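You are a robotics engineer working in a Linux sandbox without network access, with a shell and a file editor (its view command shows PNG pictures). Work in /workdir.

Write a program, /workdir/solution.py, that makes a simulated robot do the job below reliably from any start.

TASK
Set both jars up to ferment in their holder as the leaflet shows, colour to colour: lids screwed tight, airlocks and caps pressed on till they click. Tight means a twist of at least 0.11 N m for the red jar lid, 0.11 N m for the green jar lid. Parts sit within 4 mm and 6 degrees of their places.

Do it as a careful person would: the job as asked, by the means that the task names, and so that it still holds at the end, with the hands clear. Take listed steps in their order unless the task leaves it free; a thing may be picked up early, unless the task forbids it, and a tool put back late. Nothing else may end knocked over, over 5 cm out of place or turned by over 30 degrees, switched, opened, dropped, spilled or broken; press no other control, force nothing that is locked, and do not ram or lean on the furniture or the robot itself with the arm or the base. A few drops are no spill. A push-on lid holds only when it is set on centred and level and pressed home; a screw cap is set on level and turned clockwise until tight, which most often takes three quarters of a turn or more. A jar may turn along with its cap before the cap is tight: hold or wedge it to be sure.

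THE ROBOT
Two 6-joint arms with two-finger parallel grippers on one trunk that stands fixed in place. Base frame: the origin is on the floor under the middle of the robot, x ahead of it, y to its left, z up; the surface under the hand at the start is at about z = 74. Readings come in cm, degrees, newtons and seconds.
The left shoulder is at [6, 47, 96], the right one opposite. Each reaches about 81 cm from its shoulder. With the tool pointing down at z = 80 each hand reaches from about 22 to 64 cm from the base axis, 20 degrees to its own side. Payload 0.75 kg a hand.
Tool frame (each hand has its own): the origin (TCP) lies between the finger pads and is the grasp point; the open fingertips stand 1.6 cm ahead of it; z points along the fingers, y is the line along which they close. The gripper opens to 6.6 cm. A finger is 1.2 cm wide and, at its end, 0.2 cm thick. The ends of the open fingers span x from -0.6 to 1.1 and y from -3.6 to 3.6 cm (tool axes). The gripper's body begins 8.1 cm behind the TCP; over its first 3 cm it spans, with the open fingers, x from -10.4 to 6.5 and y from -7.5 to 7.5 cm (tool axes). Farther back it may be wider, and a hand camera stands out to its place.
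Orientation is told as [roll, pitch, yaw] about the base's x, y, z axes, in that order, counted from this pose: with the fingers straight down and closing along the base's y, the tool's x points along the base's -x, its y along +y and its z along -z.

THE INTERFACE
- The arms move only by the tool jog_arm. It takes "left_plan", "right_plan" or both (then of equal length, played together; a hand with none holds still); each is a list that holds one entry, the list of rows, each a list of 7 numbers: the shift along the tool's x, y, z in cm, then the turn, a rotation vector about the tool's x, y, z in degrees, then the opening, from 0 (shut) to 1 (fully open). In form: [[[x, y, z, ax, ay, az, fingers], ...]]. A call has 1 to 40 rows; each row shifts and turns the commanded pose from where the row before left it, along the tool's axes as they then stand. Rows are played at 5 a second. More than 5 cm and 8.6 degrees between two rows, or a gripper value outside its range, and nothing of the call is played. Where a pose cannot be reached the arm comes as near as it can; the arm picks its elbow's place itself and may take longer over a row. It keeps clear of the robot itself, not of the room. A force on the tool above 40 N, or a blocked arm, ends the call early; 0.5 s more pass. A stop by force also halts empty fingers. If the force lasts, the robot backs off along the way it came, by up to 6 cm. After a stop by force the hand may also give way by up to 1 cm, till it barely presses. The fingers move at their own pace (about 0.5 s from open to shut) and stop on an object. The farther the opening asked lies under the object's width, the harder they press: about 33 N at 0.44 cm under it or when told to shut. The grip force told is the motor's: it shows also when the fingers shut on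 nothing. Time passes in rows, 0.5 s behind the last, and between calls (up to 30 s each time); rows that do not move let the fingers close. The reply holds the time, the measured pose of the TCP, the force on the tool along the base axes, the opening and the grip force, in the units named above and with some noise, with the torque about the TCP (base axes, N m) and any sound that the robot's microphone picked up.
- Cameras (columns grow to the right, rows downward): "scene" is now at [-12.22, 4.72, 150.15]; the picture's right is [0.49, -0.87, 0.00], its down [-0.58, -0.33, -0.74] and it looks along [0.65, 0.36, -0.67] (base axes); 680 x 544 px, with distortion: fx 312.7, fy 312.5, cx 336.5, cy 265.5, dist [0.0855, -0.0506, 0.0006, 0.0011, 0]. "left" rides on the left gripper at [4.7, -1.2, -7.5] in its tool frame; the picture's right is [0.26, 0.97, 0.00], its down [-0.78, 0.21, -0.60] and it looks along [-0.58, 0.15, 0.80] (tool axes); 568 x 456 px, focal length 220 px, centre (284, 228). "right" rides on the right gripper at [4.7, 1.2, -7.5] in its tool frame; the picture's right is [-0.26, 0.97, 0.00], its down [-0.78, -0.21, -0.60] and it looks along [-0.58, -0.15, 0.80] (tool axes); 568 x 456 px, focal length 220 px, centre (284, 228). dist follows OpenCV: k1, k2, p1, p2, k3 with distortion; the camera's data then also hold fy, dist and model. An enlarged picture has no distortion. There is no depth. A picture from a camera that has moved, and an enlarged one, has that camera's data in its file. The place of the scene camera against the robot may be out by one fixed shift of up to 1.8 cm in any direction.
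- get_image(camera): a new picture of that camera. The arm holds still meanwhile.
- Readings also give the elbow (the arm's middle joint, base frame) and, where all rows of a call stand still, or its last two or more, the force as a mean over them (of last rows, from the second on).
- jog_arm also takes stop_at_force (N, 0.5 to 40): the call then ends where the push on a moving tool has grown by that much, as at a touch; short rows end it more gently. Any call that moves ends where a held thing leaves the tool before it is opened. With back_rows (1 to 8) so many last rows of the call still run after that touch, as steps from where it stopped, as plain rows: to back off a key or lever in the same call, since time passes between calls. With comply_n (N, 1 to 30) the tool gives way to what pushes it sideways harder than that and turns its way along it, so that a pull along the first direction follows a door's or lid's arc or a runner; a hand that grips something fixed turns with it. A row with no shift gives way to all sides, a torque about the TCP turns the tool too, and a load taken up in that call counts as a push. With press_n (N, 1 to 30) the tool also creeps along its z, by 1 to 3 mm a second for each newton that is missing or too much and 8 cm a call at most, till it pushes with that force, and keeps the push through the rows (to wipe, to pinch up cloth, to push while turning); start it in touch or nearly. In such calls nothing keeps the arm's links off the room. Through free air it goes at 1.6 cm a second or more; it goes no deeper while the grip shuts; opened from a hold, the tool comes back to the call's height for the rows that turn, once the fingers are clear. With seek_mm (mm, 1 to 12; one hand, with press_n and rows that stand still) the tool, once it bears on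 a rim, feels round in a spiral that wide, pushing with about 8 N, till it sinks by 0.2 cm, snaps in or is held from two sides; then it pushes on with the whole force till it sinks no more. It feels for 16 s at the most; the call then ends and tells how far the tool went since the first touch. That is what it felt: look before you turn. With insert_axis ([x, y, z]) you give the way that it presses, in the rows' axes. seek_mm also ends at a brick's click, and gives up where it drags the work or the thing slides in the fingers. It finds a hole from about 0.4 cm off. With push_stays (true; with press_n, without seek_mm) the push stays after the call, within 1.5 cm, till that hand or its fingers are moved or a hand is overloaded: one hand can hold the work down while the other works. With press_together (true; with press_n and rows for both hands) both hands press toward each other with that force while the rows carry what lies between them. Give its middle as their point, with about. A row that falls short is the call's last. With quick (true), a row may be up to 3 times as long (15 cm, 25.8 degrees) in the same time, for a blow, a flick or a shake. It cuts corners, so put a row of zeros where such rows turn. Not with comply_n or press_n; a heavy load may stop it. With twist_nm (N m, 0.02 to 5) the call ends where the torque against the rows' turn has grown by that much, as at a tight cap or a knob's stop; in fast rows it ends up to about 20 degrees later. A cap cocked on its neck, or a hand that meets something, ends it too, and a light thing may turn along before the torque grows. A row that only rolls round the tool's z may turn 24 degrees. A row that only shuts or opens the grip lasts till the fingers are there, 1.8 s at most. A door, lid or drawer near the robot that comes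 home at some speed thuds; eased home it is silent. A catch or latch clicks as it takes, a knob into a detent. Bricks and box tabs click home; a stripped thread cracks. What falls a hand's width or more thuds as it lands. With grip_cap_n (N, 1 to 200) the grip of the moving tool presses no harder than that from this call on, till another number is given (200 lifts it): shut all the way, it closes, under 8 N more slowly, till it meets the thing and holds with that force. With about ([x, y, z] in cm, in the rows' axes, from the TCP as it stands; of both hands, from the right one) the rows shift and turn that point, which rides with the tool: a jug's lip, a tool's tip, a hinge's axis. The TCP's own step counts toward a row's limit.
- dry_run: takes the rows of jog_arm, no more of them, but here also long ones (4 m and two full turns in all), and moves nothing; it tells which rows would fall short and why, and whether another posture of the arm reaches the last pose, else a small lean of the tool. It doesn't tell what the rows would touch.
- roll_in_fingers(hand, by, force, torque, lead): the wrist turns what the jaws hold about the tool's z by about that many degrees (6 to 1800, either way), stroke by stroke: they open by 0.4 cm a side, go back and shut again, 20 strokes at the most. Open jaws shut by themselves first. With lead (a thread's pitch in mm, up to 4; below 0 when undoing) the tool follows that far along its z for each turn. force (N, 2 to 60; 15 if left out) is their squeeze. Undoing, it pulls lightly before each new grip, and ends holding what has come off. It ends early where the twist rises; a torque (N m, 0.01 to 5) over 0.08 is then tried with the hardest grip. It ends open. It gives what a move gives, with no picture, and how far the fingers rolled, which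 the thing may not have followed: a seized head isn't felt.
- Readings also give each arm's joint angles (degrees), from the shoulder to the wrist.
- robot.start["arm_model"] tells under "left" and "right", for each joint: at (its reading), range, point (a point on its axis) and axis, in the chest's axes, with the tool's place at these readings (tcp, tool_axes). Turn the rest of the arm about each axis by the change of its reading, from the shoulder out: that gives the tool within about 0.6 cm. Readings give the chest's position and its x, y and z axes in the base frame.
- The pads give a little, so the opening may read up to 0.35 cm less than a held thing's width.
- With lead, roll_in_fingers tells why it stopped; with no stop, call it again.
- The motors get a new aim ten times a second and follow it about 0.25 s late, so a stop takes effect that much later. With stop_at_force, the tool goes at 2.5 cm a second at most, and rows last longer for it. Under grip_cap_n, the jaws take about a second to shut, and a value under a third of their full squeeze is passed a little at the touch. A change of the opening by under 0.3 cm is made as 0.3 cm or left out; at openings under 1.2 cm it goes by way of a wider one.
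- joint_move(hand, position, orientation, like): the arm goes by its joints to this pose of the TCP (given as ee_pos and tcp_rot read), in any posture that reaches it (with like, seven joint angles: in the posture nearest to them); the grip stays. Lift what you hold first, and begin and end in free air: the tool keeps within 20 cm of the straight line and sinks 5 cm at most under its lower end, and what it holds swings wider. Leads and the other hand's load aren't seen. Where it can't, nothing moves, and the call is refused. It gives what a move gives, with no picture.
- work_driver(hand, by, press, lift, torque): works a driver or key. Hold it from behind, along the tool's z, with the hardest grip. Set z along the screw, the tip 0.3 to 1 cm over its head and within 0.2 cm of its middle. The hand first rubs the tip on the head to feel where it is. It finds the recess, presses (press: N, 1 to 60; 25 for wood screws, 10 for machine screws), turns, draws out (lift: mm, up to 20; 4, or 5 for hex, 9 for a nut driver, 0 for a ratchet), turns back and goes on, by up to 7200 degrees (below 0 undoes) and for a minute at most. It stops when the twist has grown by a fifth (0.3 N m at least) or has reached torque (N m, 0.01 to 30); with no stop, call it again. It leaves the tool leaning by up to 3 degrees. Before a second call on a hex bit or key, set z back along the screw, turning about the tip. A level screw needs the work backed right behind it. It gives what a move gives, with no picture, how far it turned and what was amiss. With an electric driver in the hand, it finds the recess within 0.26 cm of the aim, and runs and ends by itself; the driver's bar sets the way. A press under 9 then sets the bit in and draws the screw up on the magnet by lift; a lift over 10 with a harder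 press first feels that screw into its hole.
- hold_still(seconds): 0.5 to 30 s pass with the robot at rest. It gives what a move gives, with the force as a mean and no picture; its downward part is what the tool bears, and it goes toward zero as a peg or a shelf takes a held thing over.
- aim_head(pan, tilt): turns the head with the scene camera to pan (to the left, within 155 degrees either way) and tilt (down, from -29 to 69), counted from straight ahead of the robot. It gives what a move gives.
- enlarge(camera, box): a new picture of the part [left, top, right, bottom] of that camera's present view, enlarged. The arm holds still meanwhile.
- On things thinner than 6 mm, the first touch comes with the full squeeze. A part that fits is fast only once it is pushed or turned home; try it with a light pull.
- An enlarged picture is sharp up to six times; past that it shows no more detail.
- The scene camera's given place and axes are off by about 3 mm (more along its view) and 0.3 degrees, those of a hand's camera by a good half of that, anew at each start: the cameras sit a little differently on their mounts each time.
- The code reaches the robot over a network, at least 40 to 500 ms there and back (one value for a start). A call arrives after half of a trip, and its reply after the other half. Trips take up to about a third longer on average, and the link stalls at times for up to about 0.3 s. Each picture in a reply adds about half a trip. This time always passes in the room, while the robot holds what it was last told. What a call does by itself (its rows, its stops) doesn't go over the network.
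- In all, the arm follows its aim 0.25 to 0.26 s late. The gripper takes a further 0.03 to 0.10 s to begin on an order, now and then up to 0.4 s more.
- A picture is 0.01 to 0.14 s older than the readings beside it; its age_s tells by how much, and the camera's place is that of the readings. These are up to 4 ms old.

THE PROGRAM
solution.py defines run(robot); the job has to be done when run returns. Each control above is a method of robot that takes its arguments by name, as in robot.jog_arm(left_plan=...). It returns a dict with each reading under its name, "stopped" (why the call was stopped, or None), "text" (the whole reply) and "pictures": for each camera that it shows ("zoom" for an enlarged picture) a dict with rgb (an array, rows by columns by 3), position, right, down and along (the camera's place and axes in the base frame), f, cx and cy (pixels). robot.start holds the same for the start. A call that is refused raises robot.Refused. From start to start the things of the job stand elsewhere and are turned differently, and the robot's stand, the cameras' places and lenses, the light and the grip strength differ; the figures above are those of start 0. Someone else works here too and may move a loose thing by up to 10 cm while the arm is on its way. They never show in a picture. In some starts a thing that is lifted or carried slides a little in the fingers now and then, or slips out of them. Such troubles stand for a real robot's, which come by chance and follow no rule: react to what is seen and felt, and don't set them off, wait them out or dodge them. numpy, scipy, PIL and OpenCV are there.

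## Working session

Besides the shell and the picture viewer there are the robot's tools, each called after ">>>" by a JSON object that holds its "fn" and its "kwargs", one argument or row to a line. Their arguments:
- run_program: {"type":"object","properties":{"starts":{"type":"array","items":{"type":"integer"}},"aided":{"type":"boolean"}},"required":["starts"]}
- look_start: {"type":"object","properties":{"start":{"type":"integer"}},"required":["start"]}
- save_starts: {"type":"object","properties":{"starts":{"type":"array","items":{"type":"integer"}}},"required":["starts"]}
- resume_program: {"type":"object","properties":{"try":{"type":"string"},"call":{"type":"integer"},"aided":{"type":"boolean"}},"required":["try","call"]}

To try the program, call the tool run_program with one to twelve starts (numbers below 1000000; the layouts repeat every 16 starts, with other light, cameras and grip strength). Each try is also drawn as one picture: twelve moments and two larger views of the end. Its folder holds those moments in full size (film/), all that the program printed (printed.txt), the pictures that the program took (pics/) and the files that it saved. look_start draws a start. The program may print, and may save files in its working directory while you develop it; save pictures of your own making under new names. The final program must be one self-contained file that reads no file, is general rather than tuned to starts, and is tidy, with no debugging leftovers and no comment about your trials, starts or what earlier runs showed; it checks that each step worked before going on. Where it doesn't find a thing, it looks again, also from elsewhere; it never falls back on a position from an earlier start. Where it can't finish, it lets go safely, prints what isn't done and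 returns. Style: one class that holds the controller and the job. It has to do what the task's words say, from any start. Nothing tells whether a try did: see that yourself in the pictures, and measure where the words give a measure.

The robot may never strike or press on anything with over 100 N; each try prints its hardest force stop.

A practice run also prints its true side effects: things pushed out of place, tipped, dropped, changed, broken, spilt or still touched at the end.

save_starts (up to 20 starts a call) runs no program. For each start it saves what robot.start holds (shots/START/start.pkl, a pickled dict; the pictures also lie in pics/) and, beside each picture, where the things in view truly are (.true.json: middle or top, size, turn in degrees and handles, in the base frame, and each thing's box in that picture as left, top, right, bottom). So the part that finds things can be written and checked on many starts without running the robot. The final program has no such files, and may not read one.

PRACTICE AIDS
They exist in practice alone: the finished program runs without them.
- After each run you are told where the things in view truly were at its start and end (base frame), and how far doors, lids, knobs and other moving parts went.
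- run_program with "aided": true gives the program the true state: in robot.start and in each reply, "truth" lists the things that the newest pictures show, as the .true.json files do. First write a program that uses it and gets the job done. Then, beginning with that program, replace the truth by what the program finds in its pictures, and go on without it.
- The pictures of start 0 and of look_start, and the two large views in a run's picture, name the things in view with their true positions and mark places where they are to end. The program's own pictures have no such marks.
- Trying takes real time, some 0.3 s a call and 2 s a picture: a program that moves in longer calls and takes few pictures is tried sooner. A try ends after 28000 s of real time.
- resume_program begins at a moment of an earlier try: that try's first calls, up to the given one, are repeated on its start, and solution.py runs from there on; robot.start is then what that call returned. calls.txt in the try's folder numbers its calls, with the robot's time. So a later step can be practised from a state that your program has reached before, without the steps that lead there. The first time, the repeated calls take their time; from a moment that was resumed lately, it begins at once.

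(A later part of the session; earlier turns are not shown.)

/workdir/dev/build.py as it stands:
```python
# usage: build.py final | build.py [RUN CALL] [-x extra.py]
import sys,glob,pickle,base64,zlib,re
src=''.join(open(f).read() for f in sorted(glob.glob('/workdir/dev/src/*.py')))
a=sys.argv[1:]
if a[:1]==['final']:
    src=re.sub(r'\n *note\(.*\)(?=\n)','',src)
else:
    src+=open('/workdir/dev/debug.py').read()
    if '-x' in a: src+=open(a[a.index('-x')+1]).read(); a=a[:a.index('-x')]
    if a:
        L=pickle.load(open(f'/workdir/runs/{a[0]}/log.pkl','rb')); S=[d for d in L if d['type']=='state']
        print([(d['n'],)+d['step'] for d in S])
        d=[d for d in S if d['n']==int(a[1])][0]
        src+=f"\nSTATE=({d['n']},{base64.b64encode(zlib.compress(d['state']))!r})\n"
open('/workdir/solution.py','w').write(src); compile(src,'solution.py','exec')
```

```bash
cd /workdir && sed -n 1,340p dev/src/f_job.py
```

```text
# ---------------------------------------------------------------- the controller and the job

TIGHT = 0.11
WAIST_PLAY = 0.2
RUN_UP = np.array([0.4, 1.0, 1.5])
NUDGES = [0.0, 0.0, -0.07, 0.07, 0.0, -0.13, 0.13]
CLICKING = ("airlock", "cap")
FINGERTIP = np.array([0.85, 0.0, 1.6])
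RIM_OPENING = 2.8
ATTEMPTS = 6


class Fermenter:
    """Drives the arms through the leaflet's steps; a step that goes wrong raises RuntimeError and is tried anew."""

    def __init__(self, robot):
        self.robot, self.reading = robot, robot.start
        self.arms = {name: Record(name=name, aim=None, command=None, opening=FULL_OPENING, held=None, hold=None,
                                  lens=None, gains=None, errors=np.zeros(15), sightings=[], bias=np.zeros((2, 6)), balks=[],
                                  side=1) for name in SHOULDER}
        self.left = self.arms["left"]
        self.world, self.holder, self.loose, self.stacks = None, None, [], {colour: [] for colour in FILLING}
        self.step, self.done, self.clicked, self.troubled = None, [], False, True

    # ---- moving

    def take_over(self, arm):
        """Makes the arm's command the pose in which it stands."""
        arm.aim = self.joints(arm)
        arm.command = p, R = forward(arm.name, arm.aim)[:2]
        if arm.lens is None:
            arm.lens = camera_of(self.robot.start["pictures"][arm.name])
            arm.lens.eye, arm.lens.axes = (arm.lens.eye - p) @ R, arm.lens.axes @ R
        with suppress(self.robot.Refused):
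            self.reading = self.robot.joint_move(hand=arm.name, position=self.reading[arm.name + "_ee_pos"],
                                                 orientation=self.reading[arm.name + "_tcp_rot"])

    def joints(self, arm):
        R = Rotation.from_euler("xyz", self.reading[arm.name + "_tcp_rot"], degrees=True).as_matrix() @ TOOL_DOWN
        return inverse(arm.name, np.array(self.reading[arm.name + "_ee_pos"]), R)

    def pose(self, arm):
        return pose_of(arm, self.joints(arm))

    def command(self, arm, aims):
        """Plays rows that take the arm's command through these joint angles."""
        rows, grip = [], 0.0 if arm.held else arm.opening / FULL_OPENING
        for aim in aims:
            step = step_to(arm, aim)
            for q in between(arm.aim, aim, int(max(np.linalg.norm(step[:3]) / 4.5, np.linalg.norm(step[3:]) / 8)) + 1):
                (p, R), row = arm.command, np.round(step_to(arm, q), 2)
                arm.aim, arm.command = q, (p + R @ row[:3], R @ rotation(*row[3:]))
                rows.append([*row.tolist(), grip])
        for first in range(0, len(rows), 40):
            self.reading = self.robot.jog_arm(**{arm.name + "_plan": [rows[first:first + 40]]})
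            self.clicked |= "snap" in self.reading["text"] or "click" in self.reading["text"]
            short = [told for name, told in self.reading.items() if "out of reach" in name]
            if short:
                arm.balks.append(self.joints(arm))
            if short or self.reading["stopped"]:
                reason = self.reading["stopped"] or short[0]
                self.take_over(arm)
                raise RuntimeError(f"the {arm.name} arm was stopped: {reason}")
        if arm.held and not self.grips(arm):
            raise RuntimeError(f"the {name_of(arm.held)} is not between the fingers")

    def grips(self, arm):
        return abs(self.reading[arm.name + "_opening"] - PARTS[arm.held.kind].width) < 0.5

    def move(self, arm, path, push=0.0, learn=0.0):
        """Takes the joints along the path, allowing for their friction and for a downward push of the tool.

        With learn, that share of the error at the end goes into the model of the friction.
        """
        start = last = self.joints(arm)
        push -= weight_of(arm.held)
        way, aims = np.zeros(6), []
        for q in path:
            turning = abs(q - last) > 0.04
            way, last = np.where(turning, np.sign(q - last), way), np.where(turning, q, last)
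            aims += [at - lag(arm, at, way) + yielding(arm, at, push) for at in ([q] if aims else [start, q])]
        self.command(arm, aims + aims[-1:])
        reached = self.joints(arm)
        error = np.clip(reached - path[-1], -0.6, 0.6) * ((reached - start) * way > 0.3)
        arm.bias += learn * error * [way > 0, way < 0]

    def slide(self, arm, p, R, step=1.0, **options):
        """Moves the tool along a straight line."""
        p0, R0 = self.pose(arm)
        turn = rotvec(R @ R0.T)
        shares = between(0, 1, int(max(np.linalg.norm(p - p0) / step, np.linalg.norm(turn) / 4)) + 1)
        self.move(arm, [joints_for(arm, p0 + (p - p0) * s, rotation(*turn * s) @ R0) for s in shares], **options)

    def shift(self, arm, offset, **options):
        p, R = self.pose(arm)
        self.slide(arm, p + offset, R, **options)

    def creep(self, arm, offset):
        """Shifts the tool a little, as nearly by offset as can be done without turning shoulder or elbow back.

        The arm follows small shifts smoothly but small turns only in jerks, and a joint that turns back sticks.
        """
        p, R, _ = forward(arm.name, arm.aim)
        J = wrist_motion(arm.name, arm.aim)
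        waist, _, elbow = np.linalg.solve(J, offset)
        if waist * arm.side < -0.05:
            arm.side, waist = -arm.side, waist / 2 - WAIST_PLAY * arm.side
        elbow = np.clip(elbow, 0.0, offset[2] / J[2, 2])
        shift = J @ [arm.side * max(waist * arm.side, 0.0), (offset[2] - J[2, 2] * elbow) / J[2, 1], elbow]
        self.command(arm, [inverse(arm.name, p + share * shift, R) for share in (0.5, 1, 1)])

    def swing_through(self, arm, corners):
        """Moves from corner to corner by the joints, easing in and out."""
        path = []
        for a, b in zip(corners, corners[1:]):
            count = int(np.linalg.norm((b - a) * [1, 1, 1, 0.4, 0.5, 0.4]) / (2.5 if arm.held else 3.5)) + 2
            path += [a + (b - a) * np.sin(angle) ** 2 for angle in between(0, np.pi / 2, count) if abs(b - a).max() > 0.1]
        self.move(arm, path + corners[-1:], learn=0.3)

    def travel(self, arm, goal, touching=()):
        """Moves round what is on the map; after a trouble, high enough for a jar that may stand anywhere."""
        room = 1.5 if arm.held else 3.5
        floor = (TABLE + 16 + (arm.held is not None and height(arm.held))) * self.troubled
        self.swing_through(arm, plan_route(arm, self.world, self.joints(arm), goal, touching, room, floor))

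    def park(self, arm):
        start, place = self.joints(arm), PARKED[arm.name]
        goal = inverse(arm.name, place, tool_axes(bearing(place - SHOULDER[arm.name]), 25 * (arm.held is not None)))
        if abs(goal - start).max() < 3:
            return
        if self.world:
            self.travel(arm, goal)
        else:
            self.swing_through(arm, [start, start - [0, 6, 0, 0, 0, 0], goal])

    def set_fingers(self, arm, opening):
        arm.held, arm.opening = None, opening
        self.command(arm, [arm.aim])

    # ---- seeing

    def survey(self):
        """Maps the table with the head camera, the arms being out of its way."""
        for arm in self.arms.values():
            self.park(arm)
        self.reading = self.robot.aim_head(pan=15, tilt=50)
        camera = camera_of(self.robot.get_image(camera="scene")["pictures"]["scene"])
        corners = project(camera, np.array([(x, y, TABLE) for x in (19, 50, 82) for y in (-32, 15, 64)] + [(78, 60, 87)]))
        low, high, tile = np.maximum(corners.min(0) - 8, 0), np.minimum(corners.max(0) + 8, camera.size), np.array([200, 160])
        columns, rows = (np.linspace(a, b - size, int(np.ceil((b - a - 20) / (size - 20)))).astype(int).tolist()
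                         for a, b, size in zip(low, high, tile))
        tiles = [camera_of(self.robot.enlarge(camera="scene", box=[x, y, x + 200, y + 160])["pictures"]["zoom"])
                 for x in columns for y in rows]
        absent = sum(self.stacks.values(), [arm.held for arm in self.arms.values() if arm.held])
        wanted = [(kind, own_colour(kind, colour)) for kind in PARTS for colour in FILLING]
        for thing in absent:
            wanted.remove((thing.kind, thing.colour))
        table = read_table(mosaic(tiles), wanted, self.world, self.stacked)
        for thing in self.loose:
            found = [other for other in table.things if (other.kind, other.colour) == (thing.kind, thing.colour)]
            if len(found) < wanted.count((thing.kind, thing.colour)) and all(span(t.p - thing.p) > 2 for t in found):
                table.things.append(thing)
        self.loose = [thing for thing in table.things if thing.kind in PARTS]
        self.holder, self.stacks = table.holder, self.stacked(table.holder)
        table.things = sum(self.stacks.values(), [table.holder] + table.things)
        self.world = table
        note("loose", [name_of(thing) for thing in self.loose])

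    def stacked(self, holder):
        """The parts that are in place, as they stand if the holder is here."""
        return {colour: [moved(thing, (mouth_of(holder, colour) - stack[0].p) * [1, 1, 0]) for thing in stack]
                for colour, stack in self.stacks.items()}

    def forget(self, part):
        """Takes a part off the map."""
        for things in (self.world.things, self.loose, *self.stacks.values()):
            things[:] = [thing for thing in things if thing is not part]

    def look(self, arm, points=None):
        """A view from the hand camera, enlarged round the points, with the fingers taken out."""
        self.reading = self.robot.hold_still(seconds=0.5)
        q = self.joints(arm)
        camera = hand_camera(arm, q)
        box = [0, 0, *map(int, camera.size)] if points is None else frame_round(camera, points)
        picture = self.robot.enlarge(camera=arm.name, box=box)["pictures"]["zoom"]
        told = camera_of(picture)
        camera.f, camera.centre, camera.size, camera.q = told.f, told.centre, told.size, q
        view = make_view(camera, picture["rgb"], white_balance(picture["rgb"]) if arm.gains is None else arm.gains)
        p, R = pose_of(arm, q)
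        fingers = [hull_mask(view, finger_points(self.reading[arm.name + "_opening"], side) @ R.T + p, int(view.f / 40))
                   for side in (-1, 1)]
        grey = np.ptp(view.image, axis=2) < 14 + 0.12 * view.image.max(2)
        dark = cv2.morphologyEx(((view.image.max(2) < 85) & grey).astype(np.uint8), cv2.MORPH_OPEN, np.ones((3, 3)))
        hide(view, cv2.dilate(dark * (fingers[0] | fingers[1]), np.ones((7, 7))) > 0)
        return view

    def calibrate(self, arm):
        """Learns how far the arm truly is from its readings, by looking at the mapped things from all sides."""
        gains = []
        for q in viewpoints(arm, self.world, np.array([middle(thing) for thing in self.world.things]), 8):
            self.travel(arm, q)
            view = self.look(arm)
            gains.append(white_balance(view.rgb))
            near = [thing for thing in self.world.things
                    if np.linalg.norm(thing.p - view.eye) < 45 and in_frame(view, middle(thing)[None], 0)[0]]
            doubt = 1 / (1 + len(arm.sightings)) ** 0.7
            result = fit(view, near, doubt * np.array([1.5, 1.5, 1.5, 4, 4, 4]), view.eye, tries=[int(9000 * doubt)] * 2)
            if result.quality > 0.5:
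                points = np.vstack([outline(thing, view.eye)[0][::6] for thing in near])
                seen = (points - view.eye) @ result.turn.T + view.eye + result.shift
                arm.sightings.append((view.q, points[shows(view, seen)], project(view, seen[shows(view, seen)])))
                arm.errors = solve_errors(arm)
        arm.gains = np.median(gains, axis=0)
        if len(arm.sightings) < 4:
            arm.errors, arm.sightings = np.zeros(15), []
            raise RuntimeError(f"the {arm.name} hand's camera does not see what the head saw")

    def use(self, arm):
        """Makes an arm ready for work, the other being out of its way."""
        for other in self.arms.values():
            if other is not arm:
                self.park(other)
        if not arm.sightings:
            self.calibrate(arm)

    def scout(self, kind, colour):
        """Looks all over the table, with one hand camera after the other, for a part that the head does not see."""
        places = np.array([(x, y, TABLE) for x in range(26, 70, 10) for y in range(-20, 56, 10)])
        for arm in self.arms.values():
            self.use(arm)
            for q in viewpoints(arm, self.world, places, 8):
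                self.travel(arm, q)
                view = self.look(arm)
                result = spot_from_hand(view, self.world, kind, colour)
                if result.quality > 0.62:
                    self.loose.append(result.thing)
                    self.world.things.append(result.thing)
                    return [result.thing]
        raise RuntimeError(f"no {name_of(Record(kind=kind, colour=colour))} is to be seen")

    def find(self, arm, thing):
        """Looks closely at a thing that should rest in view and puts its place right; returns the correction."""
        view = self.look(arm, surroundings(thing, 1.5))
        result = fit(view, [thing], np.array([0.5, 0.5, 0.15, 0, 0, 4 * is_lying(thing)]), middle(thing))
        if result.quality < 0.55:
            self.forget(thing)
            raise RuntimeError(f"the {name_of(thing)} is not where it was")
        thing.p, thing.R = result.thing.p, result.thing.R
        return np.linalg.norm(result.shift)

    def measure(self, close=False):
        """Finds, in one picture, how the held part sits in the fingers and where the mouth for it is.

        From close above, the part hides most of the mouth, and the picture mainly tells its place to the side.
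        """
        arm, base = self.left, self.base()
        held = moved(arm.held, *self.pose(arm))
        rim = self.mouth() + circle(radius(base) + 0.8 if base.kind in SHAPES else 5.5, -0.8 - 2 * close, 12)[0]
        view = self.look(arm, np.vstack([surroundings(held, 0.6), rim]))
        p, R = pose_of(arm, view.q)
        held, yaw = moved(arm.held, p, R), bearing(R[:, 1]) - 90
        result = fit(view, [held], np.array([0.15, 0.12, 0.15, 1, 1, 0]), p + R[:, 2], yaw)
        slid = fit(view, [held], np.array([0.6, 0.15, 0.6, 2, 7, 0]), p + R[:, 2], yaw, [3000] * 2)
        if slid.merit > result.merit + 0.06:
            note("slid")
            result = slid
        if result.quality < 0.45:
            raise RuntimeError(f"the {name_of(held)} does not sit in the fingers as it should")
        arm.held = moved(result.thing, -p @ R, R.T)
        hide(view, silhouette(view, result.thing, 4))
        ray = self.mouth() - view.eye
        start = ray * (mouth_level(held.kind) - self.mouth()[2]) / ray[2] * (not close)
        spread = [0.02, 0.15, 0.02, 0, 0, 0] if close else [0.4, 0.4, 0.13, 0.5, 0.5, base.kind == "holder"]
        result = fit(view, [moved(base, start)], np.array(spread), self.mouth() + start, yaw)
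        if result.quality > 0.48:
            for thing in self.stack() or [base]:
                thing.p = thing.p + start + result.shift
        elif not close:
            raise RuntimeError(f"the {name_of(base)} is not where it was")

    def check(self):
        """Makes sure that the part put in last is there; returns it as seen."""
        part = self.stack()[-1]
        view = self.look(self.left, surroundings(part, 2.5))
        result = fit(view, [part], np.array([0.3, 0.3, 0.3, 3, 3, 0]), middle(part))
        if result.quality < (0.37 if part.kind == "float" else 0.55) or result.shift[2] > 0.8:
            self.forget(part)
            raise RuntimeError(f"the {name_of(part)} is not in its place")
        return result.thing

    # ---- the step in hand

    def stack(self):
        return self.stacks[self.step.colour]

    def base(self):
        """The thing whose mouth takes the part."""
        return next(thing for thing in [self.holder] + self.stack() if thing.kind == PARTS[self.step.kind].base)

    def mouth(self):
        return mouth_of(self.base(), self.step.colour)

    def miss(self):
        """The way from the held part's foot sideways to the line that it is to come down, and up to the mouth."""
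        p, R = self.pose(self.left)
        way = self.mouth() + self.step.nudge - p - R @ self.left.held.p
        return way + self.step.slant * max(-way[2], 0)

    def depth(self):
        return self.miss()[2]

    def is_in(self):
        return any(thing.kind == self.step.kind for thing in self.stack())

    def is_lost(self):
        """Whether the map lacks a part such as the step needs."""
        colour = own_colour(self.step.kind, self.step.colour)
        return sum((t.kind, t.colour) == (self.step.kind, colour) for t in self.world.things) < (1 if colour else 2)

    def enter(self):
        """Maps the step's part as being in its place."""
        kind, colour = self.step.kind, self.step.colour
        part = make_thing(kind, own_colour(kind, colour), self.mouth() - PARTS[kind].seated * UP)
        self.stack().append(part)
        self.world.things.append(part)
        self.step.turned, self.step.twists, self.step.tight = 0.0, [], False
        return part

    # ---- fetching

    def take_hold(self, part, grasp):
        arm = grasp.arm
        self.set_fingers(arm, grasp.hold.opening)
        p, R = aim_at(grasp, part)
        back = stand_off(part.kind, R)
        self.travel(arm, joints_for(arm, p + back, R))
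        if self.find(arm, part) > 0.6:
            self.slide(arm, aim_at(grasp, part)[0] + back, R)
            self.find(arm, part)
        p, R = aim_at(grasp, part)
```

```bash
cd /workdir && sed -n 341,670p dev/src/f_job.py; cat dev/debug.py
```

```text
        self.slide(arm, p + 0.3 * back, R, learn=0.5)
        self.slide(arm, p, R, step=0.4, learn=0.3)
        note("grasp error", self.pose(arm)[0] - p, "force", self.reading[arm.name + "_ft_force"])
        p, R = self.pose(arm)
        arm.held, arm.hold = moved(part, -p @ R, R.T), grasp.hold
        arm.held.p[1] = 0.0
        self.command(arm, [arm.aim])
        note("width", self.reading[arm.name + "_opening"])

    def pick(self, part, grasp):
        self.use(grasp.arm)
        self.take_hold(part, grasp)
        self.forget(part)
        self.draw_in(grasp.arm, part)
        self.shift(grasp.arm, 3 * UP)

    def draw_in(self, arm, part):
        """Slides a held part nearer over the table if it is too heavy to be lifted so far out."""
        q = self.joints(arm)
        excess = loads(arm.name, q, weight_of(part))[0] - MOST_HEAVE
        if excess > 0:
            ways = [-(2 + 5.5 * excess) * heading(q[0] + angle) / heading(angle)[0] for angle in (0, -20, 20, -40, 40)]
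            way = max(ways, key=lambda way: min(room_to(self.world, part.p + UP + np.outer([0.5, 1], way)), radius(part) + 1))
            self.shift(arm, way, step=0.4)

    def put_down(self, release, spot):
        """Sets the held part on the table at this spot."""
        arm = release.arm
        p, R = grasp_pose(Record(tilt=arm.hold.tilt, held=arm.held), spot, release.turn)
        self.travel(arm, joints_for(arm, p + 2.5 * UP, R))
        self.slide(arm, p - 0.1 * UP, R, step=0.4)
        self.let_go(arm, arm.hold.opening)
        self.loose.append(spot)
        self.world.things.append(spot)
        self.shift(arm, stand_off(spot.kind, R))
        self.find(arm, spot)

    def let_go(self, arm, opening):
        with suppress(RuntimeError):
            self.move(arm, [self.joints(arm)])
        self.set_fingers(arm, opening)

    def ferry(self, part, plan):
        self.pick(part, plan.grasp)
        self.put_down(plan.release, plan.spot)

    def clear_ahead(self):
        """Moves those parts out of the holder's way that no hand could take once it is being filled."""
        for part in [part for part in self.loose if part.kind != "jar" and span(part.p - self.holder.p) < 25]:
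            stacks = [stack_up_to(self.holder, colour, part.kind) for colour in FILLING]
            gone = list(PARTS)[:list(PARTS).index(part.kind)]
            later = with_things(self.world, sum(stacks, [t for t in self.world.things if t.kind not in gone]))
            hindrance = cheapest(ferry_grasps(self.arms, later, part)).cost
            note(name_of(part), "later costs %.1f" % hindrance)
            if hindrance > 8:
                grasps = ferry_grasps(self.arms, self.world, part)
                seatings = plan_seatings(self.left, later, part, stacks[0][-1].p + PARTS[part.kind].seated * UP, stacks[0] + [self.holder])
                plan = plan_ferry(self.left, with_things(self.world, sum(stacks, self.world.things)), part, grasps, seatings)
                if plan.cost < np.inf and plan.grasp.cost < hindrance - 3:
                    self.ferry(part, plan)

    def fetch(self):
        """Takes the step's part, by way of a handier place if need be, in a hold in which it can be seated."""
        arm, step, colour = self.left, self.step, own_colour(self.step.kind, self.step.colour)
        parts = [part for part in self.loose if (part.kind, part.colour) == (step.kind, colour)]
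        parts = parts or self.scout(step.kind, colour)
        seatings = plan_seatings(arm, self.world, parts[0], self.mouth(), self.stack() + [self.holder], step.tried)
        if not seatings:
            raise RuntimeError(f"the arm cannot bring the {step.kind} to the {step.colour} jar")
        plan, part = min(((plan_direct(arm, self.world, part, seatings), part) for part in parts),
                         key=lambda option: option[0].cost)
        if plan.cost > seatings[0].cost + 7:
            detour = plan_ferry(arm, self.world, part, ferry_grasps(self.arms, self.world, part), seatings)
            if detour.cost < plan.cost:
                self.ferry(part, detour)
                plan, part = plan_direct(arm, self.world, detour.spot, seatings), detour.spot
        if plan.cost == np.inf:
            raise RuntimeError(f"neither hand can get at the {name_of(part)}")
        note("tilt", plan.seating.hold.tilt, "cost %.1f" % plan.cost)
        step.seating = plan.seating
        self.pick(part, plan.grasp)

    # ---- seating

    def hover(self):
        """The pose that has the held part upright on its line over the mouth, both in sight of the hand camera."""
        over = make_thing(self.step.kind, None, self.mouth() + PARTS[self.step.kind].gap * (UP + self.step.slant))
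        return grasp_pose(Record(tilt=self.left.hold.tilt, held=self.left.held), over, self.step.seating.turn)

    def run_up(self):
        """Brings the held part to its line, every big joint going the way in which it is to go on from there.

        The line slants so that shoulder and elbow can steer the part to either side of it without turning back.
        """
        arm, step = self.left, self.step
        q = joints_for(arm, *self.hover())
        by_shoulder, by_elbow = descents(arm.name, q)
        slope = np.clip((by_shoulder + by_elbow) / 2, -0.22, 0.12)
        step.slant, step.across = -slope * heading(q[0]), heading(q[0] + 90)
        for _ in range(4):
            p, R = self.hover()
            self.slide(arm, p - 0.15 * step.across - wrist_motion(arm.name, q) @ RUN_UP, R)
            self.slide(arm, p - 0.15 * step.across, R, step=0.4, learn=0.4)
            self.measure()
            lean, miss, arm.side = np.degrees(span(self.pose(arm)[1] @ arm.held.R[:, 2])), self.miss(), 1
            steer = slope + miss @ heading(q[0]) / max(-miss[2] - 0.3, 0.3)
            note("miss", miss, "radial %.2f across %.2f" % (miss @ heading(q[0]), miss @ step.across), "lean %.1f" % lean, "steer %.2f in %.2f %.2f" % (steer, by_elbow, by_shoulder))
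            if lean < 1.5 and span(miss) < 0.7 and miss[2] < -1 and by_elbow + 0.04 < steer < by_shoulder - 0.04:
                return

    def lower(self, depth):
        """Brings the held part down its line in small steps, to this depth or till it meets something."""
        play, behind, free = PARTS[self.step.kind].play, 0.0, self.reading["left_ft_force"][2]
        for _ in range(40):
            miss = self.miss()
            drop = np.clip(depth - miss[2], 0, 0.15 if abs(miss[2]) < 0.5 else 0.3)
            at_rim, push = -0.15 < miss[2] < 0.45, self.reading["left_ft_force"][2] - free
            met = behind > (0.2 if push > 4.5 else 0.2 + 2 * play if at_rim else 0.7)
            if abs(miss @ self.step.across) > 0.55 * play and -0.8 < miss[2] < -0.15:
                drop = 0.0
            elif drop < 0.07 or met or miss[2] > -0.15 and span(miss) > 0.35:
                return
            most = 0.12 if miss[2] < -0.15 else 0.06
            steer = np.clip(0.6 * miss, -most, most) - self.step.slant * np.clip(-miss[2], 0, drop)
            self.creep(self.left, np.r_[steer[:2], -drop])
            behind = max(0.0, behind + 0.85 * drop - (self.depth() - miss[2]))
            note("  sink" if depth > 0 else "  creep", self.miss(), "behind %.2f" % behind, self.reading["left_ft_force"])

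    def line_up(self):
        """Brings the held part close over its mouth; tells whether it is well in line."""
        play = PARTS[self.step.kind].play
        self.run_up()
        for _ in range(4):
            self.lower(-0.45)
            self.measure(close=True)
            miss = self.miss()
            across = miss @ self.step.across
            note("close miss", miss, "across %.2f" % across)
            if span(miss - across * self.step.across) > play + 0.05 or miss[2] > -0.15:
                return span(miss) < play
            if abs(across) < 0.7 * play and miss[2] > -0.8:
                return True
        return False

    def seat(self):
        """Puts the held part into its mouth, aiming a little differently each time that it catches on the rim."""
        arm, step, reach = self.left, self.step, PARTS[self.step.kind].reach
        p, R = self.hover()
        self.travel(arm, joints_for(arm, p + 1.5 * UP, R), self.stack() + [self.holder])
        step.tried.append(arm.hold.tilt)
        nudges = list(NUDGES)
        for _ in range(12):
            step.nudge, self.clicked = nudges[0] * heading(step.seating.turn), False
            if self.line_up():
                self.lower(reach)
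                if self.depth() > reach - 0.3:
                    return self.enter()
                nudges.append(nudges.pop(0))
            self.shift(arm, (max(self.depth(), 0) + 0.6) * UP, step=0.4)
        raise RuntimeError(f"the {name_of(arm.held)} does not go in")

    def screw(self):
        """Turns the lid clockwise, stroke by stroke, pressing on it so that the jar stays put."""
        arm, step, (first, last) = self.left, self.step, self.step.seating.arc
        if not arm.held:
            self.take_hold(self.stack()[-1], Record(arm=arm, hold=step.seating.hold, turn=step.seating.turn, aside=0))
        hold, turn = Record(tilt=arm.hold.tilt, held=arm.held), step.seating.turn
        foot = self.mouth() + (step.nudge - self.miss()) * [1, 1, 0] - PARTS["lid"].reach * UP

        def arc(start, end):
            lid = make_thing("lid", None, foot - min(step.turned / 900, 0.6) * UP)
            turns = between(start, end, int(abs(end - start) / 6) + 1)
            return [joints_for(arm, *grasp_pose(hold, lid, at)) for at in turns]

        for _ in range(int(1200 / (first - last)) + 1):
            self.move(arm, arc(turn, last), push=np.interp(step.turned, [400, 430, 700, 900], [5, 12, 12, 15]))
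            twist = self.reading["left_torque"][2]
            step.twists += [twist] * int(step.turned < 300)
            step.turned += turn - last
            note("turned %.0f depth %.2f" % (step.turned, self.depth()), self.reading["left_torque"], self.reading["left_ft_force"], self.reading["left_opening"])
            step.tight = step.turned > 590 and twist - np.median(step.twists) > 2 * TIGHT
            if step.tight:
                return
            self.let_go(arm, FULL_OPENING)
            self.move(arm, arc(last, first))
            arm.held, turn = hold.held, first
            self.command(arm, [arm.aim])
        raise RuntimeError(f"the {step.colour} lid does not come tight")

    def press(self, most, give):
        """Pushes straight down, harder and harder, until there is a click or the tool has sunk by give."""
        arm, (start, R) = self.left, self.pose(self.left)
        aim = start
        for push in np.arange(3, most + 1, 2.5):
            p = self.pose(arm)[0]
            if self.clicked or start[2] - p[2] > give or self.reading["left_ft_force"][2] > 35:
                return
            aim = np.r_[(aim + 0.6 * (start - p))[:2], p[2] - 0.1]
            self.slide(arm, aim, R, push=push)
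            note("push", push, self.pose(arm)[0] - start, self.reading["left_ft_force"])

    def look_from_above(self):
        """Takes the empty hand over the part put in last and checks it; returns the pose that touches its top."""
        arm, part = self.left, self.stack()[-1]
        top = point_on(part, height(part))
        seatings = plan_seatings(arm, self.world, make_thing("cap", None, top), top, self.stack() + [self.holder])
        if not seatings:
            raise RuntimeError(f"the arm cannot get over the {name_of(part)}")
        R = tool_axes(seatings[0].turn, seatings[0].hold.tilt)
        self.set_fingers(arm, FULL_OPENING)
        self.travel(arm, joints_for(arm, top - R @ FINGERTIP + stand_off("cap", R), R))
        return point_on(self.check(), height(part)) - R @ FINGERTIP, R

    def press_from_above(self):
        """Presses the part home with a fingertip on either side of its top: harder than a grip on it can."""
        arm, (p, R) = self.left, self.look_from_above()
        self.set_fingers(arm, RIM_OPENING)
        self.slide(arm, p + 1.2 * UP, R, learn=0.5)
        self.slide(arm, p + 0.2 * UP, R, step=0.3)
        note("press error", self.pose(arm)[0] - p)
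        self.press(26, 1.3)
        self.let_go(arm, RIM_OPENING)
        self.shift(arm, 1.2 * UP)
        self.set_fingers(arm, FULL_OPENING)
        self.slide(arm, p + stand_off("cap", R), R)

    def withdraw(self):
        """Lets go of the part that is in, and draws back to where the hand camera sees it."""
        arm, kind = self.left, PARTS[self.step.kind]
        self.let_go(arm, min(kind.width + kind.release, FULL_OPENING))
        self.shift(arm, 2.5 * UP, step=0.6)
        self.set_fingers(arm, FULL_OPENING)
        self.shift(arm, stand_off(self.step.kind, self.pose(arm)[1]) - 1.5 * UP)

    # ---- the job

    def install(self):
        """Does what is left to do of the step."""
        arm, step = self.left, self.step
        if step.seating and not self.is_in() and self.is_lost():
            part = self.enter()
            try:
                self.look_from_above()
            except RuntimeError:
                self.forget(part)
        if not self.is_in():
            self.fetch()
            self.seat()
        if step.kind == "lid" and not step.tight:
            self.screw()
        if arm.held:
            if step.kind in CLICKING:
                self.press(18, PARTS[step.kind].seated - self.depth() + 0.2)
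            self.withdraw()
        if step.kind in CLICKING and not self.clicked:
            self.press_from_above()
        self.check()
        if step.kind in CLICKING and not self.clicked:
            raise RuntimeError(f"the {step.colour} {step.kind} does not click")
        self.done.append((step.kind, step.colour))

    def free_hands(self):
        """Opens the fingers that have lost their part, or that hold one which is in."""
        for arm in self.arms.values():
            if arm.held and arm is self.left and self.step and self.is_in():
                self.withdraw()
            elif arm.held and not self.grips(arm):
                self.set_fingers(arm, arm.hold.opening)
                self.shift(arm, 3 * UP)

    def take_stock(self):
        """Maps the table anew and sets down what the hands still hold."""
        self.survey()
        self.troubled = False
        for arm in self.arms.values():
            if arm.held:
                self.put_down(*plan_release(arm, self.world))

    def prepare(self):
        with suppress(RuntimeError):
            self.use(self.arms["right"])
        self.use(self.left)
        self.clear_ahead()

    def stand_clear(self):
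        for arm in self.arms.values():
            self.park(arm)

    def persist(self, action):
        """Tries an action, afresh after each trouble; tells whether it got done."""
        for _ in range(ATTEMPTS):
            try:
                if self.troubled:
                    self.take_stock()
                action()
                return True
            except (RuntimeError, self.robot.Refused) as trouble:
                print("Trouble:", trouble)
                note("TROUBLE", trouble)
                self.troubled = True
                with suppress(RuntimeError, self.robot.Refused):
                    self.free_hands()
        return False

    def run(self):
        for arm in self.arms.values():
            if arm.aim is None:
                self.take_over(arm)
        if self.done or self.persist(self.prepare):
            colours = sorted(FILLING, key=lambda colour: -span(mouth_of(self.holder, colour) - SHOULDER["left"]))
            for kind in PARTS:
                for colour in [colour for colour in colours if (kind, colour) not in self.done]:
                    self.step = Record(kind=kind, colour=colour, seating=None, nudge=0.0, slant=0.0, tried=[])
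                    if not self.persist(self.install):
                        colours.remove(colour)
        self.persist(self.stand_clear)
        undone = [f"{kind} ({colour})" for kind in PARTS for colour in FILLING if (kind, colour) not in self.done]
        print("Not done: " + ", ".join(undone) if undone else "Both jars are set up.")


def run(robot):
    Fermenter(robot).run()


# ---- development only
import pickle, time, traceback, base64, zlib
np.set_printoptions(precision=2, suppress=True, linewidth=200)
LOG = []
STATE = None
TRACE = open('trace.txt', 'w')
def trace(*a): print(*a, file=TRACE, flush=True)


class Spy:
    def __init__(s, robot, n=0):
        s.r, s.start, s.Refused, s.n, s.pic, s.truth = robot, robot.start, robot.Refused, n, -1, robot.start.get('truth')
        s.t = robot.start.get('time_s', 0)

    def __getattr__(s, name):
        def call(**k):
            s.n += 1
            r = getattr(s.r, name)(**k)
            s.t = r.get('time_s', s.t)
            if r.get('pictures'): s.pic += 1
            if r.get('truth'): s.truth = r['truth']
            odd = [x for x in r['text'].split('\n') if x.strip() and ('out of reach' in x or not x.startswith(('time', 'left', 'right', 'chest', 'head ', 'truth')))]
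            if name in ('jog_arm', 'hold_still', 'joint_move') and odd: trace(f'   [{s.n}]', odd)
            LOG.append(dict(type='call', n=s.n, name=name, args=k, reply={a: b for a, b in r.items() if a not in ('pictures', 'text')}, odd=odd))
            return r
        return call


def snap(t): return Record(**{k: np.copy(v) if isinstance(v, np.ndarray) else v for k, v in vars(t).items()})


_fit = fit
def fit(view, things, spread, pivot, yaw=0.0, tries=(1200, 600, 600)):
    r = _fit(view, things, spread, pivot, yaw, tries)
    if hasattr(view, 'q'):
        LOG.append(dict(type='fit', n=SPY.n, pic=SPY.pic, cam={k: getattr(view, k) for k in ('eye', 'axes', 'f', 'centre', 'size', 'q')}, gains=view.gains,
                        hidden=np.packbits(view.hidden), things=[snap(t) for t in things], spread=spread, pivot=pivot, yaw=yaw, tries=tries,
                        out=[snap(t) for t in r.things], quality=r.quality, truth=SPY.truth))
        trace(f"   [{SPY.n}] fit {things[0].kind}x{len(things)} q{r.quality:.2f} shift {r.shift} turn {rotvec(r.turn).round(1)}")
    return r


_make_view = make_view
def make_view(camera, rgb, gains):
    v = _make_view(camera, rgb, gains); v.gains = gains
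    return v


def note(*a): trace(f'   [{SPY.n}]', *a)


def traced(name):
    inner = getattr(Fermenter, name)
    def outer(self, *a, **k):
        if name == 'install':
            a2 = (self.step.kind, self.step.colour)
            if not self.step.seating: LOG.append(dict(type='state', n=SPY.n, step=a2, state=pickle.dumps({x: y for x, y in vars(self).items() if x not in ('robot', 'reading')})))
        trace(f"[{SPY.n}] t{SPY.t:.0f} cpu{time.process_time():.0f} {name}", *[x if isinstance(x, str) else getattr(x, 'name', getattr(x, 'kind', '')) for x in (a2 if name == 'install' else a)])
        try:
            return inner(self, *a, **k)
        finally:
            if name == 'calibrate': trace('   errors', a[0].errors, 'gains', a[0].gains, 'bias', a[0].bias.ravel())
    setattr(Fermenter, name, outer)


for _n in ('survey', 'calibrate', 'install', 'pick', 'ferry', 'line_up', 'check', 'take_stock', 'free_hands', 'screw', 'press', 'press_from_above', 'put_down', 'scout', 'clear_ahead'):
    if hasattr(Fermenter, _n): traced(_n)


def run(robot):
    global SPY
    SPY = Spy(robot, STATE[0] if STATE else 0)
    try:
        if STATE:
            job = Fermenter(SPY); vars(job).update(pickle.loads(zlib.decompress(base64.b64decode(STATE[1])))); job.robot = SPY
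            job.reading = robot.start if 'left_ee_pos' in robot.start else robot.hold_still(seconds=0.5)
            SPY.n += 'left_ee_pos' not in robot.start
        else:
            job = Fermenter(SPY)
        job.run()
        SPY.hold_still(seconds=0.5); SPY.get_image(camera='scene')
        LOG.append(dict(type='end', arms=job.arms, world=job.world))
    except Exception:
        traceback.print_exc(file=__import__('sys').stdout)
    finally:
        LOG.append(dict(type='pics', count=SPY.pic + 1))
        pickle.dump(LOG, open('log.pkl', 'wb'))
```

```bash
cd /workdir && python3 dev/build.py && echo built && cat dev/verify.py | head -60
```

```text
built
# usage: verify.py RUN... -> (aided) last known true place of each part against its goal, snaps, slides, drops
import sys,pickle,re,numpy as np
GOAL={'jar':80.5,'weight':84.4,'lid':86.5,'airlock':89.8,'float':90.8,'cap':93.1}
for run in sys.argv[1:]:
    L=pickle.load(open(f'/workdir/runs/{run}/log.pkl','rb')); C=[d for d in L if d['type']=='call']; T=[d['reply']['truth'] for d in C if d['reply'].get('truth')]
    tr=open(f'/workdir/runs/{run}/trace.txt').read(); o=f"{run}: snaps {tr.count('snap')} thuds {tr.count('thud')} slid {tr.count('] slid')} lineups {tr.count('line_up')} fmax {max(np.linalg.norm(d['reply'].get(h+'_ft_force',[0])) for d in C for h in ('left','right')):.0f}"
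    if T:
        last={}
        for tt in T:
            for t in tt:
                if t['name'] not in('glass weight','airlock float'): last[t['name']]=t
        for col,jar in(('red','beet jar'),('green','bean jar')):
            j=np.array(last[jar]['centre'])
            for k,n in(('jar',jar),('weight','glass weight'),('lid',col+' jar lid'),('airlock',col+' airlock'),('float','airlock float'),('cap',col+' airlock cap')):
                c=[last[n]] if n in last else [t for tt in T for t in tt if t['name']==n and np.hypot(*(np.array(t['centre'])-j)[:2])<1.5]
                t=c[-1] if c else None
                if not t or np.hypot(*(np.array(t['centre'])-j)[:2])>.35 or abs(t['centre'][2]-GOAL[k])>.11 or t['tilt']>3: o+=f' BAD {col} {k} {t and (t["centre"],t["tilt"])}'
    print(o)
```

>>> {"fn": "run_program", "kwargs": {
  "starts": [47,48,49,51,54,50],
  "aided": true
}}

```text
start 47: the program ran to its end; ended at 1169 s after 676 calls; force stops 0; side effects: none; picture: runs/038_start47/film.png
truly, at the start (base frame, cm): jar holder middle [51.7, 10.9, 75.5], turned 148.0 degrees; beet jar middle [50.9, 32.0, 79.7], turned -123.0 degrees; glass weight middle [33.3, 45.1, 75.4], turned -51.0 degrees; airlock float middle [38.8, -14.9, 75.6], turned -52.0 degrees; bean jar middle [74.7, 43.2, 79.7], turned 153.0 degrees; glass weight middle [58.6, 41.0, 75.4], turned -120.0 degrees; airlock float middle [38.8, -9.1, 75.6], turned -129.0 degrees; red jar lid middle [37.3, 31.9, 75.4], turned 11.0 degrees; red airlock middle [62.5, 29.7, 75.6], turned 92.0 degrees; red airlock cap middle [34.2, 10.3, 74.6], turned 154.0 degrees; green jar lid middle [41.1, 47.3, 75.4], turned 7.0 degrees; green airlock middle [48.1, -7.1, 75.6],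 turned -62.0 degrees; green airlock cap middle [46.6, -16.9, 74.6], turned 90.0 degrees; drying block middle [58.0, -7.5, 75.0], turned -90.0 degrees
truly, at the end (base frame, cm): jar holder middle [51.5, 11.0, 75.5], turned 147.0 degrees; beet jar middle [56.2, 8.1, 80.5], turned -49.0 degrees; glass weight middle [46.8, 14.0, 84.4], turned -114.0 degrees; airlock float middle [46.9, 14.0, 90.8], turned -29.0 degrees; bean jar middle [46.8, 14.0, 80.5], turned 48.0 degrees; glass weight middle [56.1, 8.1, 84.4], turned -62.0 degrees; airlock float middle [56.1, 8.0, 90.8], turned -121.0 degrees; red jar lid middle [56.2, 8.1, 86.5], turned -18.0 degrees; red airlock middle [56.2, 8.1, 89.8], turned 88.0 degrees; red airlock cap middle [56.2, 8.1, 93.1], turned 113.0 degrees; green jar lid middle [46.8, 14.0, 86.5], turned 104.0 degrees; green airlock middle [46.8, 14.0, 89.8], turned 109.0 degrees; green airlock cap middle [46.8, 14.0, 93.1], turned 121.0 degrees; hub nut middle [36.5, 58.0, 74.8], turned 0.0 degrees; lock peg middle [36.5, 66.0, 76.1], turned -90.0 degrees; square slider middle [46.0, 56.5, 75.5], turned -96.0 degrees
Both jars are set up.

start 48: the program ran to its end; ended at 1238 s after 665 calls; force stops 0; side effects: none; picture: runs/038_start48/film.png
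truly, at the start (base frame, cm): jar holder middle [44.5, 27.3, 75.5], turned -4.0 degrees; beet jar middle [51.8, 39.1, 79.7], turned -13.0 degrees; glass weight middle [32.9, 43.2, 75.4], turned 143.0 degrees; airlock float middle [38.7, 13.2, 75.6], turned 77.0 degrees; bean jar middle [56.4, 54.3, 79.7], turned 40.0 degrees; glass weight middle [40.5, 46.8, 75.4], turned 112.0 degrees; airlock float middle [49.3, 4.3, 75.6], turned -167.0 degrees; red jar lid middle [51.3, 11.2, 75.4], turned -27.0 degrees; red airlock middle [42.4, -5.7, 75.6], turned -78.0 degrees; red airlock cap middle [28.0, 31.7, 74.6], turned 139.0 degrees; green jar lid middle [46.5, 55.3, 75.4], turned 165.0 degrees; green airlock middle [26.2, 18.7, 75.6], turned 67.0 degrees; green airlock cap middle [30.4, 5.5, 74.6], turned 119.0 degrees; drying block middle [40.1, 2.3, 75.0], turned -71.0 degrees; square slider middle [41.0, 66.5, 75.5], turned -96.0 degrees; hub nut middle [31.5, 68.0, 74.8], turned 0.0 degrees
truly, at the end (base frame, cm): jar holder middle [44.4, 27.4, 75.5], turned -4.0 degrees; beet jar middle [38.8, 27.8, 80.5], turned -130.0 degrees; glass weight middle [38.7, 27.8, 84.4], turned -93.0 degrees; airlock float middle [38.9, 27.8, 90.8], turned 50.0 degrees; bean jar middle [49.8, 27.1, 80.5], turned -104.0 degrees; glass weight middle [49.8, 27.1, 84.4], turned -88.0 degrees; airlock float middle [49.8, 27.2, 90.8], turned -145.0 degrees; red jar lid middle [38.8, 27.8, 86.5], turned 30.0 degrees; red airlock middle [38.8, 27.8, 89.8], turned 101.0 degrees; red airlock cap middle [38.8, 27.8, 93.1], turned -160.0 degrees; green jar lid middle [49.8, 27.1, 86.5], turned 148.0 degrees; green airlock middle [49.8, 27.1, 89.8], turned 138.0 degrees; green airlock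 cap middle [49.8, 27.1, 93.1], turned -149.0 degrees; hub nut middle [31.5, 68.0, 74.8], turned 0.0 degrees; square slider middle [41.0, 66.5, 75.5], turned -96.0 degrees; lock peg middle [31.5, 76.0, 76.1], turned -90.0 degrees
Both jars are set up.

start 49: the program ran to its end; ended at 1900 s after 787 calls; force stops 0; side effects: none; picture: runs/038_start49/film.png
truly, at the start (base frame, cm): jar holder middle [55.6, 6.2, 75.5], turned 3.0 degrees; beet jar middle [60.5, 46.4, 79.7], turned -37.0 degrees; glass weight middle [64.1, 33.9, 75.4], turned 110.0 degrees; airlock float middle [53.7, 15.5, 75.6], turned 106.0 degrees; bean jar middle [43.4, 38.8, 79.7], turned 8.0 degrees; glass weight middle [45.1, 16.3, 75.4], turned 154.0 degrees; airlock float middle [40.1, -16.4, 75.6], turned -61.0 degrees; red jar lid middle [45.2, 27.7, 75.4], turned 169.0 degrees; red airlock middle [34.2, 14.7, 75.6], turned 159.0 degrees; red airlock cap middle [56.0, -16.4, 74.6], turned -140.0 degrees; green jar lid middle [62.1, 22.2, 75.4], turned -3.0 degrees; green airlock middle [56.8, -4.6, 75.6], turned -96.0 degrees; green airlock cap middle [47.5, -6.9, 74.6], turned -36.0 degrees; drying block middle [63.0, -7.5, 75.0], turned -90.0 degrees
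truly, at the end (base frame, cm): jar holder middle [55.7, 6.3, 75.5], turned 3.0 degrees; beet jar middle [51.0, 35.1, 77.0], turned -116.0 degrees; glass weight middle [64.1, 33.9, 75.5], turned 110.0 degrees; airlock float middle [61.3, 6.5, 90.8], turned 159.0 degrees; bean jar middle [61.2, 6.6, 80.5], turned 35.0 degrees; glass weight middle [61.1, 6.5, 84.4], turned -163.0 degrees; airlock float middle [40.1, -16.4, 75.6], turned -61.0 degrees; red jar lid middle [45.2, 27.7, 75.4], turned 169.0 degrees; red airlock middle [34.2, 14.7, 75.6], turned 159.0 degrees; red airlock cap middle [56.0, -16.4, 74.6], turned -140.0 degrees; green jar lid middle [61.2, 6.6, 86.5], turned 89.0 degrees; green airlock middle [61.2, 6.6, 89.8], turned 137.0 degrees; green airlock cap middle [61.2, 6.6, 93.1], turned -33.0 degrees; hub nut middle [41.5, 58.0, 74.8], turned 0.0 degrees; lock peg middle [41.5, 66.0, 76.1], turned -90.0 degrees; square slider middle [51.0, 56.5, 75.5], turned -96.0 degrees
Trouble: the left arm was stopped: stopped in row 12 (left hand): the held thing left the tool; the commanded pose is now the measured one
Trouble: no red jar is to be seen
Trouble: no red jar is to be seen
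Trouble: no red jar is to be seen
Trouble: no red jar is to be seen
Trouble: no red jar is to be seen
Not done: jar (red), weight (red), lid (red), airlock (red), float (red), cap (red)

start 51: the program ran to its end; ended at 1218 s after 675 calls; force stops 0; side effects: none; picture: runs/038_start51/film.png
truly, at the start (base frame, cm): jar holder middle [46.3, 7.7, 75.5], turned 155.0 degrees; beet jar middle [53.0, 26.8, 79.7], turned 33.0 degrees; glass weight middle [24.3, 24.0, 75.4], turned -150.0 degrees; airlock float middle [33.8, -14.7, 75.6], turned -175.0 degrees; bean jar middle [69.8, 39.4, 79.7], turned -128.0 degrees; glass weight middle [43.2, 24.0, 75.4], turned 113.0 degrees; airlock float middle [46.5, -12.7, 75.6], turned 167.0 degrees; red jar lid middle [33.9, 23.3, 75.4], turned 134.0 degrees; red airlock middle [44.0, -18.5, 75.6], turned 166.0 degrees; red airlock cap middle [27.7, 0.4, 74.6], turned -36.0 degrees; green jar lid middle [35.5, 38.9, 75.4], turned 33.0 degrees; green airlock middle [33.1, -20.8, 75.6], turned 142.0 degrees; green airlock cap middle [38.7, -6.0, 74.6], turned 46.0 degrees; drying block middle [53.0, -12.5, 75.0], turned -90.0 degrees; leaflet middle [70.5, 2.6, 87.3], turned -89.0 degrees
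truly, at the end (base frame, cm): jar holder middle [46.2, 7.9, 75.5], turned 155.0 degrees; beet jar middle [51.1, 5.6, 80.5], turned -103.0 degrees; glass weight middle [41.2, 10.2, 84.4], turned -171.0 degrees; airlock float middle [51.0, 5.7, 90.8], turned -158.0 degrees; bean jar middle [41.2, 10.2, 80.5], turned 91.0 degrees; glass weight middle [51.1, 5.5, 84.4], turned -40.0 degrees; airlock float middle [41.1, 10.2, 90.8], turned -172.0 degrees; red jar lid middle [51.1, 5.6, 86.5], turned -79.0 degrees; red airlock middle [51.1, 5.6, 89.8], turned 98.0 degrees; red airlock cap middle [51.1, 5.6, 93.1], turned 33.0 degrees; green jar lid middle [41.2, 10.2, 86.5], turned 162.0 degrees; green airlock middle [41.2, 10.2, 89.8], turned 150.0 degrees; green airlock cap middle [41.2, 10.2, 93.1], turned 58.0 degrees; lock peg middle [31.5, 61.0, 76.1], turned -90.0 degrees; hub nut middle [31.5, 53.0, 74.8], turned 0.0 degrees; square slider middle [41.0, 51.5, 75.5], turned -96.0 degrees
Both jars are set up.

start 54: the program ran to its end; ended at 1389 s after 680 calls; force stops 0; side effects: none; picture: runs/038_start54/film.png
truly, at the start (base frame, cm): jar holder middle [45.6, 7.6, 75.5], turned 96.0 degrees; beet jar middle [41.9, 29.3, 79.7], turned -156.0 degrees; glass weight middle [29.2, 1.8, 75.4], turned -146.0 degrees; airlock float middle [33.6, 21.6, 75.6], turned -173.0 degrees; bean jar middle [55.9, 40.7, 79.7], turned 161.0 degrees; glass weight middle [41.3, 41.7, 75.4], turned -45.0 degrees; airlock float middle [35.0, -16.2, 75.6], turned -97.0 degrees; red jar lid middle [28.4, 29.6, 75.4], turned -167.0 degrees; red airlock middle [24.9, 19.7, 75.6], turned -63.0 degrees; red airlock cap middle [27.4, -8.8, 74.6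], turned -89.0 degrees; green jar lid middle [27.9, 42.9, 75.4], turned 113.0 degrees; green airlock middle [22.9, -20.5, 75.6], turned 67.0 degrees; green airlock cap middle [26.4, 9.3, 74.6], turned -47.0 degrees; drying block middle [48.0, -12.5, 75.0], turned -90.0 degrees; leaflet middle [68.0, 4.2, 87.3], turned -98.0 degrees
truly, at the end (base frame, cm): jar holder middle [45.4, 7.8, 75.5], turned 95.0 degrees; beet jar middle [45.8, 2.2, 80.5], turned 105.0 degrees; glass weight middle [45.9, 2.2, 84.4], turned 151.0 degrees; airlock float middle [45.9, 2.4, 90.8], turned -123.0 degrees; bean jar middle [44.8, 13.3, 80.5], turned 51.0 degrees; glass weight middle [44.9, 13.2, 84.4], turned -123.0 degrees; airlock float middle [44.9, 13.3, 90.8], turned -71.0 degrees; red jar lid middle [45.8, 2.2, 86.5], turned -20.0 degrees; red airlock middle [45.8, 2.2, 89.8], turned -180.0 degrees; red airlock cap middle [45.8, 2.2, 93.1], turned -38.0 degrees; green jar lid middle [44.8, 13.3, 86.5], turned -115.0 degrees; green airlock middle [44.8, 13.3, 89.8], turned 124.0 degrees; green airlock cap middle [44.8, 13.3, 93.1], turned 30.0 degrees; lock peg middle [26.5, 61.0, 76.1], turned -90.0 degrees; hub nut middle [26.5, 53.0, 74.8], turned 0.0 degrees; square slider middle [36.0, 51.5, 75.5], turned -96.0 degrees
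Both jars are set up.

start 50: the program ran to its end; ended at 1296 s after 742 calls; force stops 0; side effects: none; picture: runs/038_start50/film.png
truly, at the start (base frame, cm): jar holder middle [50.3, 7.4, 75.5], turned -110.0 degrees; beet jar middle [35.9, 1.2, 79.7], turned -162.0 degrees; glass weight middle [37.5, 36.4, 75.4], turned 26.0 degrees; airlock float middle [38.2, 18.2, 75.6], turned 65.0 degrees; bean jar middle [33.6, 25.7, 79.7], turned 151.0 degrees; glass weight middle [57.6, 27.4, 75.4], turned 23.0 degrees; airlock float middle [28.5, -20.8, 75.6], turned -147.0 degrees; red jar lid middle [45.9, 28.5, 75.4], turned 69.0 degrees; red airlock middle [60.9, -19.1, 75.6], turned -115.0 degrees; red airlock cap middle [39.0, -9.0, 74.6], turned -103.0 degrees; green jar lid middle [28.8, 16.0, 75.4], turned 165.0 degrees; green airlock middle [46.5, -11.9, 75.6], turned 79.0 degrees; green airlock cap middle [26.7, 3.7, 74.6], turned 54.0 degrees; drying block middle [53.0, -17.5, 75.0], turned -90.0 degrees; square slider middle [41.0, 46.5, 75.5], turned -96.0 degrees; hub nut middle [31.5, 48.0, 74.8], turned 0.0 degrees
truly, at the end (base frame, cm): jar holder middle [50.0, 7.4, 75.5], turned -112.0 degrees; beet jar middle [52.0, 12.6, 80.5], turned 123.0 degrees; glass weight middle [51.9, 12.6, 84.4], turned 172.0 degrees; airlock float middle [47.8, 2.1, 90.8], turned 127.0 degrees; bean jar middle [47.8, 2.3, 80.5], turned 82.0 degrees; glass weight middle [47.8, 2.3, 84.4], turned -89.0 degrees; red jar lid middle [52.0, 12.6, 86.5], turned -176.0 degrees; red airlock middle [52.0, 12.6, 89.8], turned 127.0 degrees; red airlock cap middle [52.0, 12.6, 93.1], turned -79.0 degrees; green jar lid middle [47.8, 2.3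, 86.5], turned -55.0 degrees; green airlock middle [47.8, 2.3, 89.8], turned 176.0 degrees; green airlock cap middle [47.8, 2.3, 93.1], turned 127.0 degrees; lock peg middle [31.5, 56.0, 76.1], turned -90.0 degrees; hub nut middle [31.5, 48.0, 74.8], turned 0.0 degrees; square slider middle [41.0, 54.5, 75.5], turned -86.0 degrees; square slider middle [41.0, 46.5, 75.5], turned -96.0 degrees
Both jars are set up.
```

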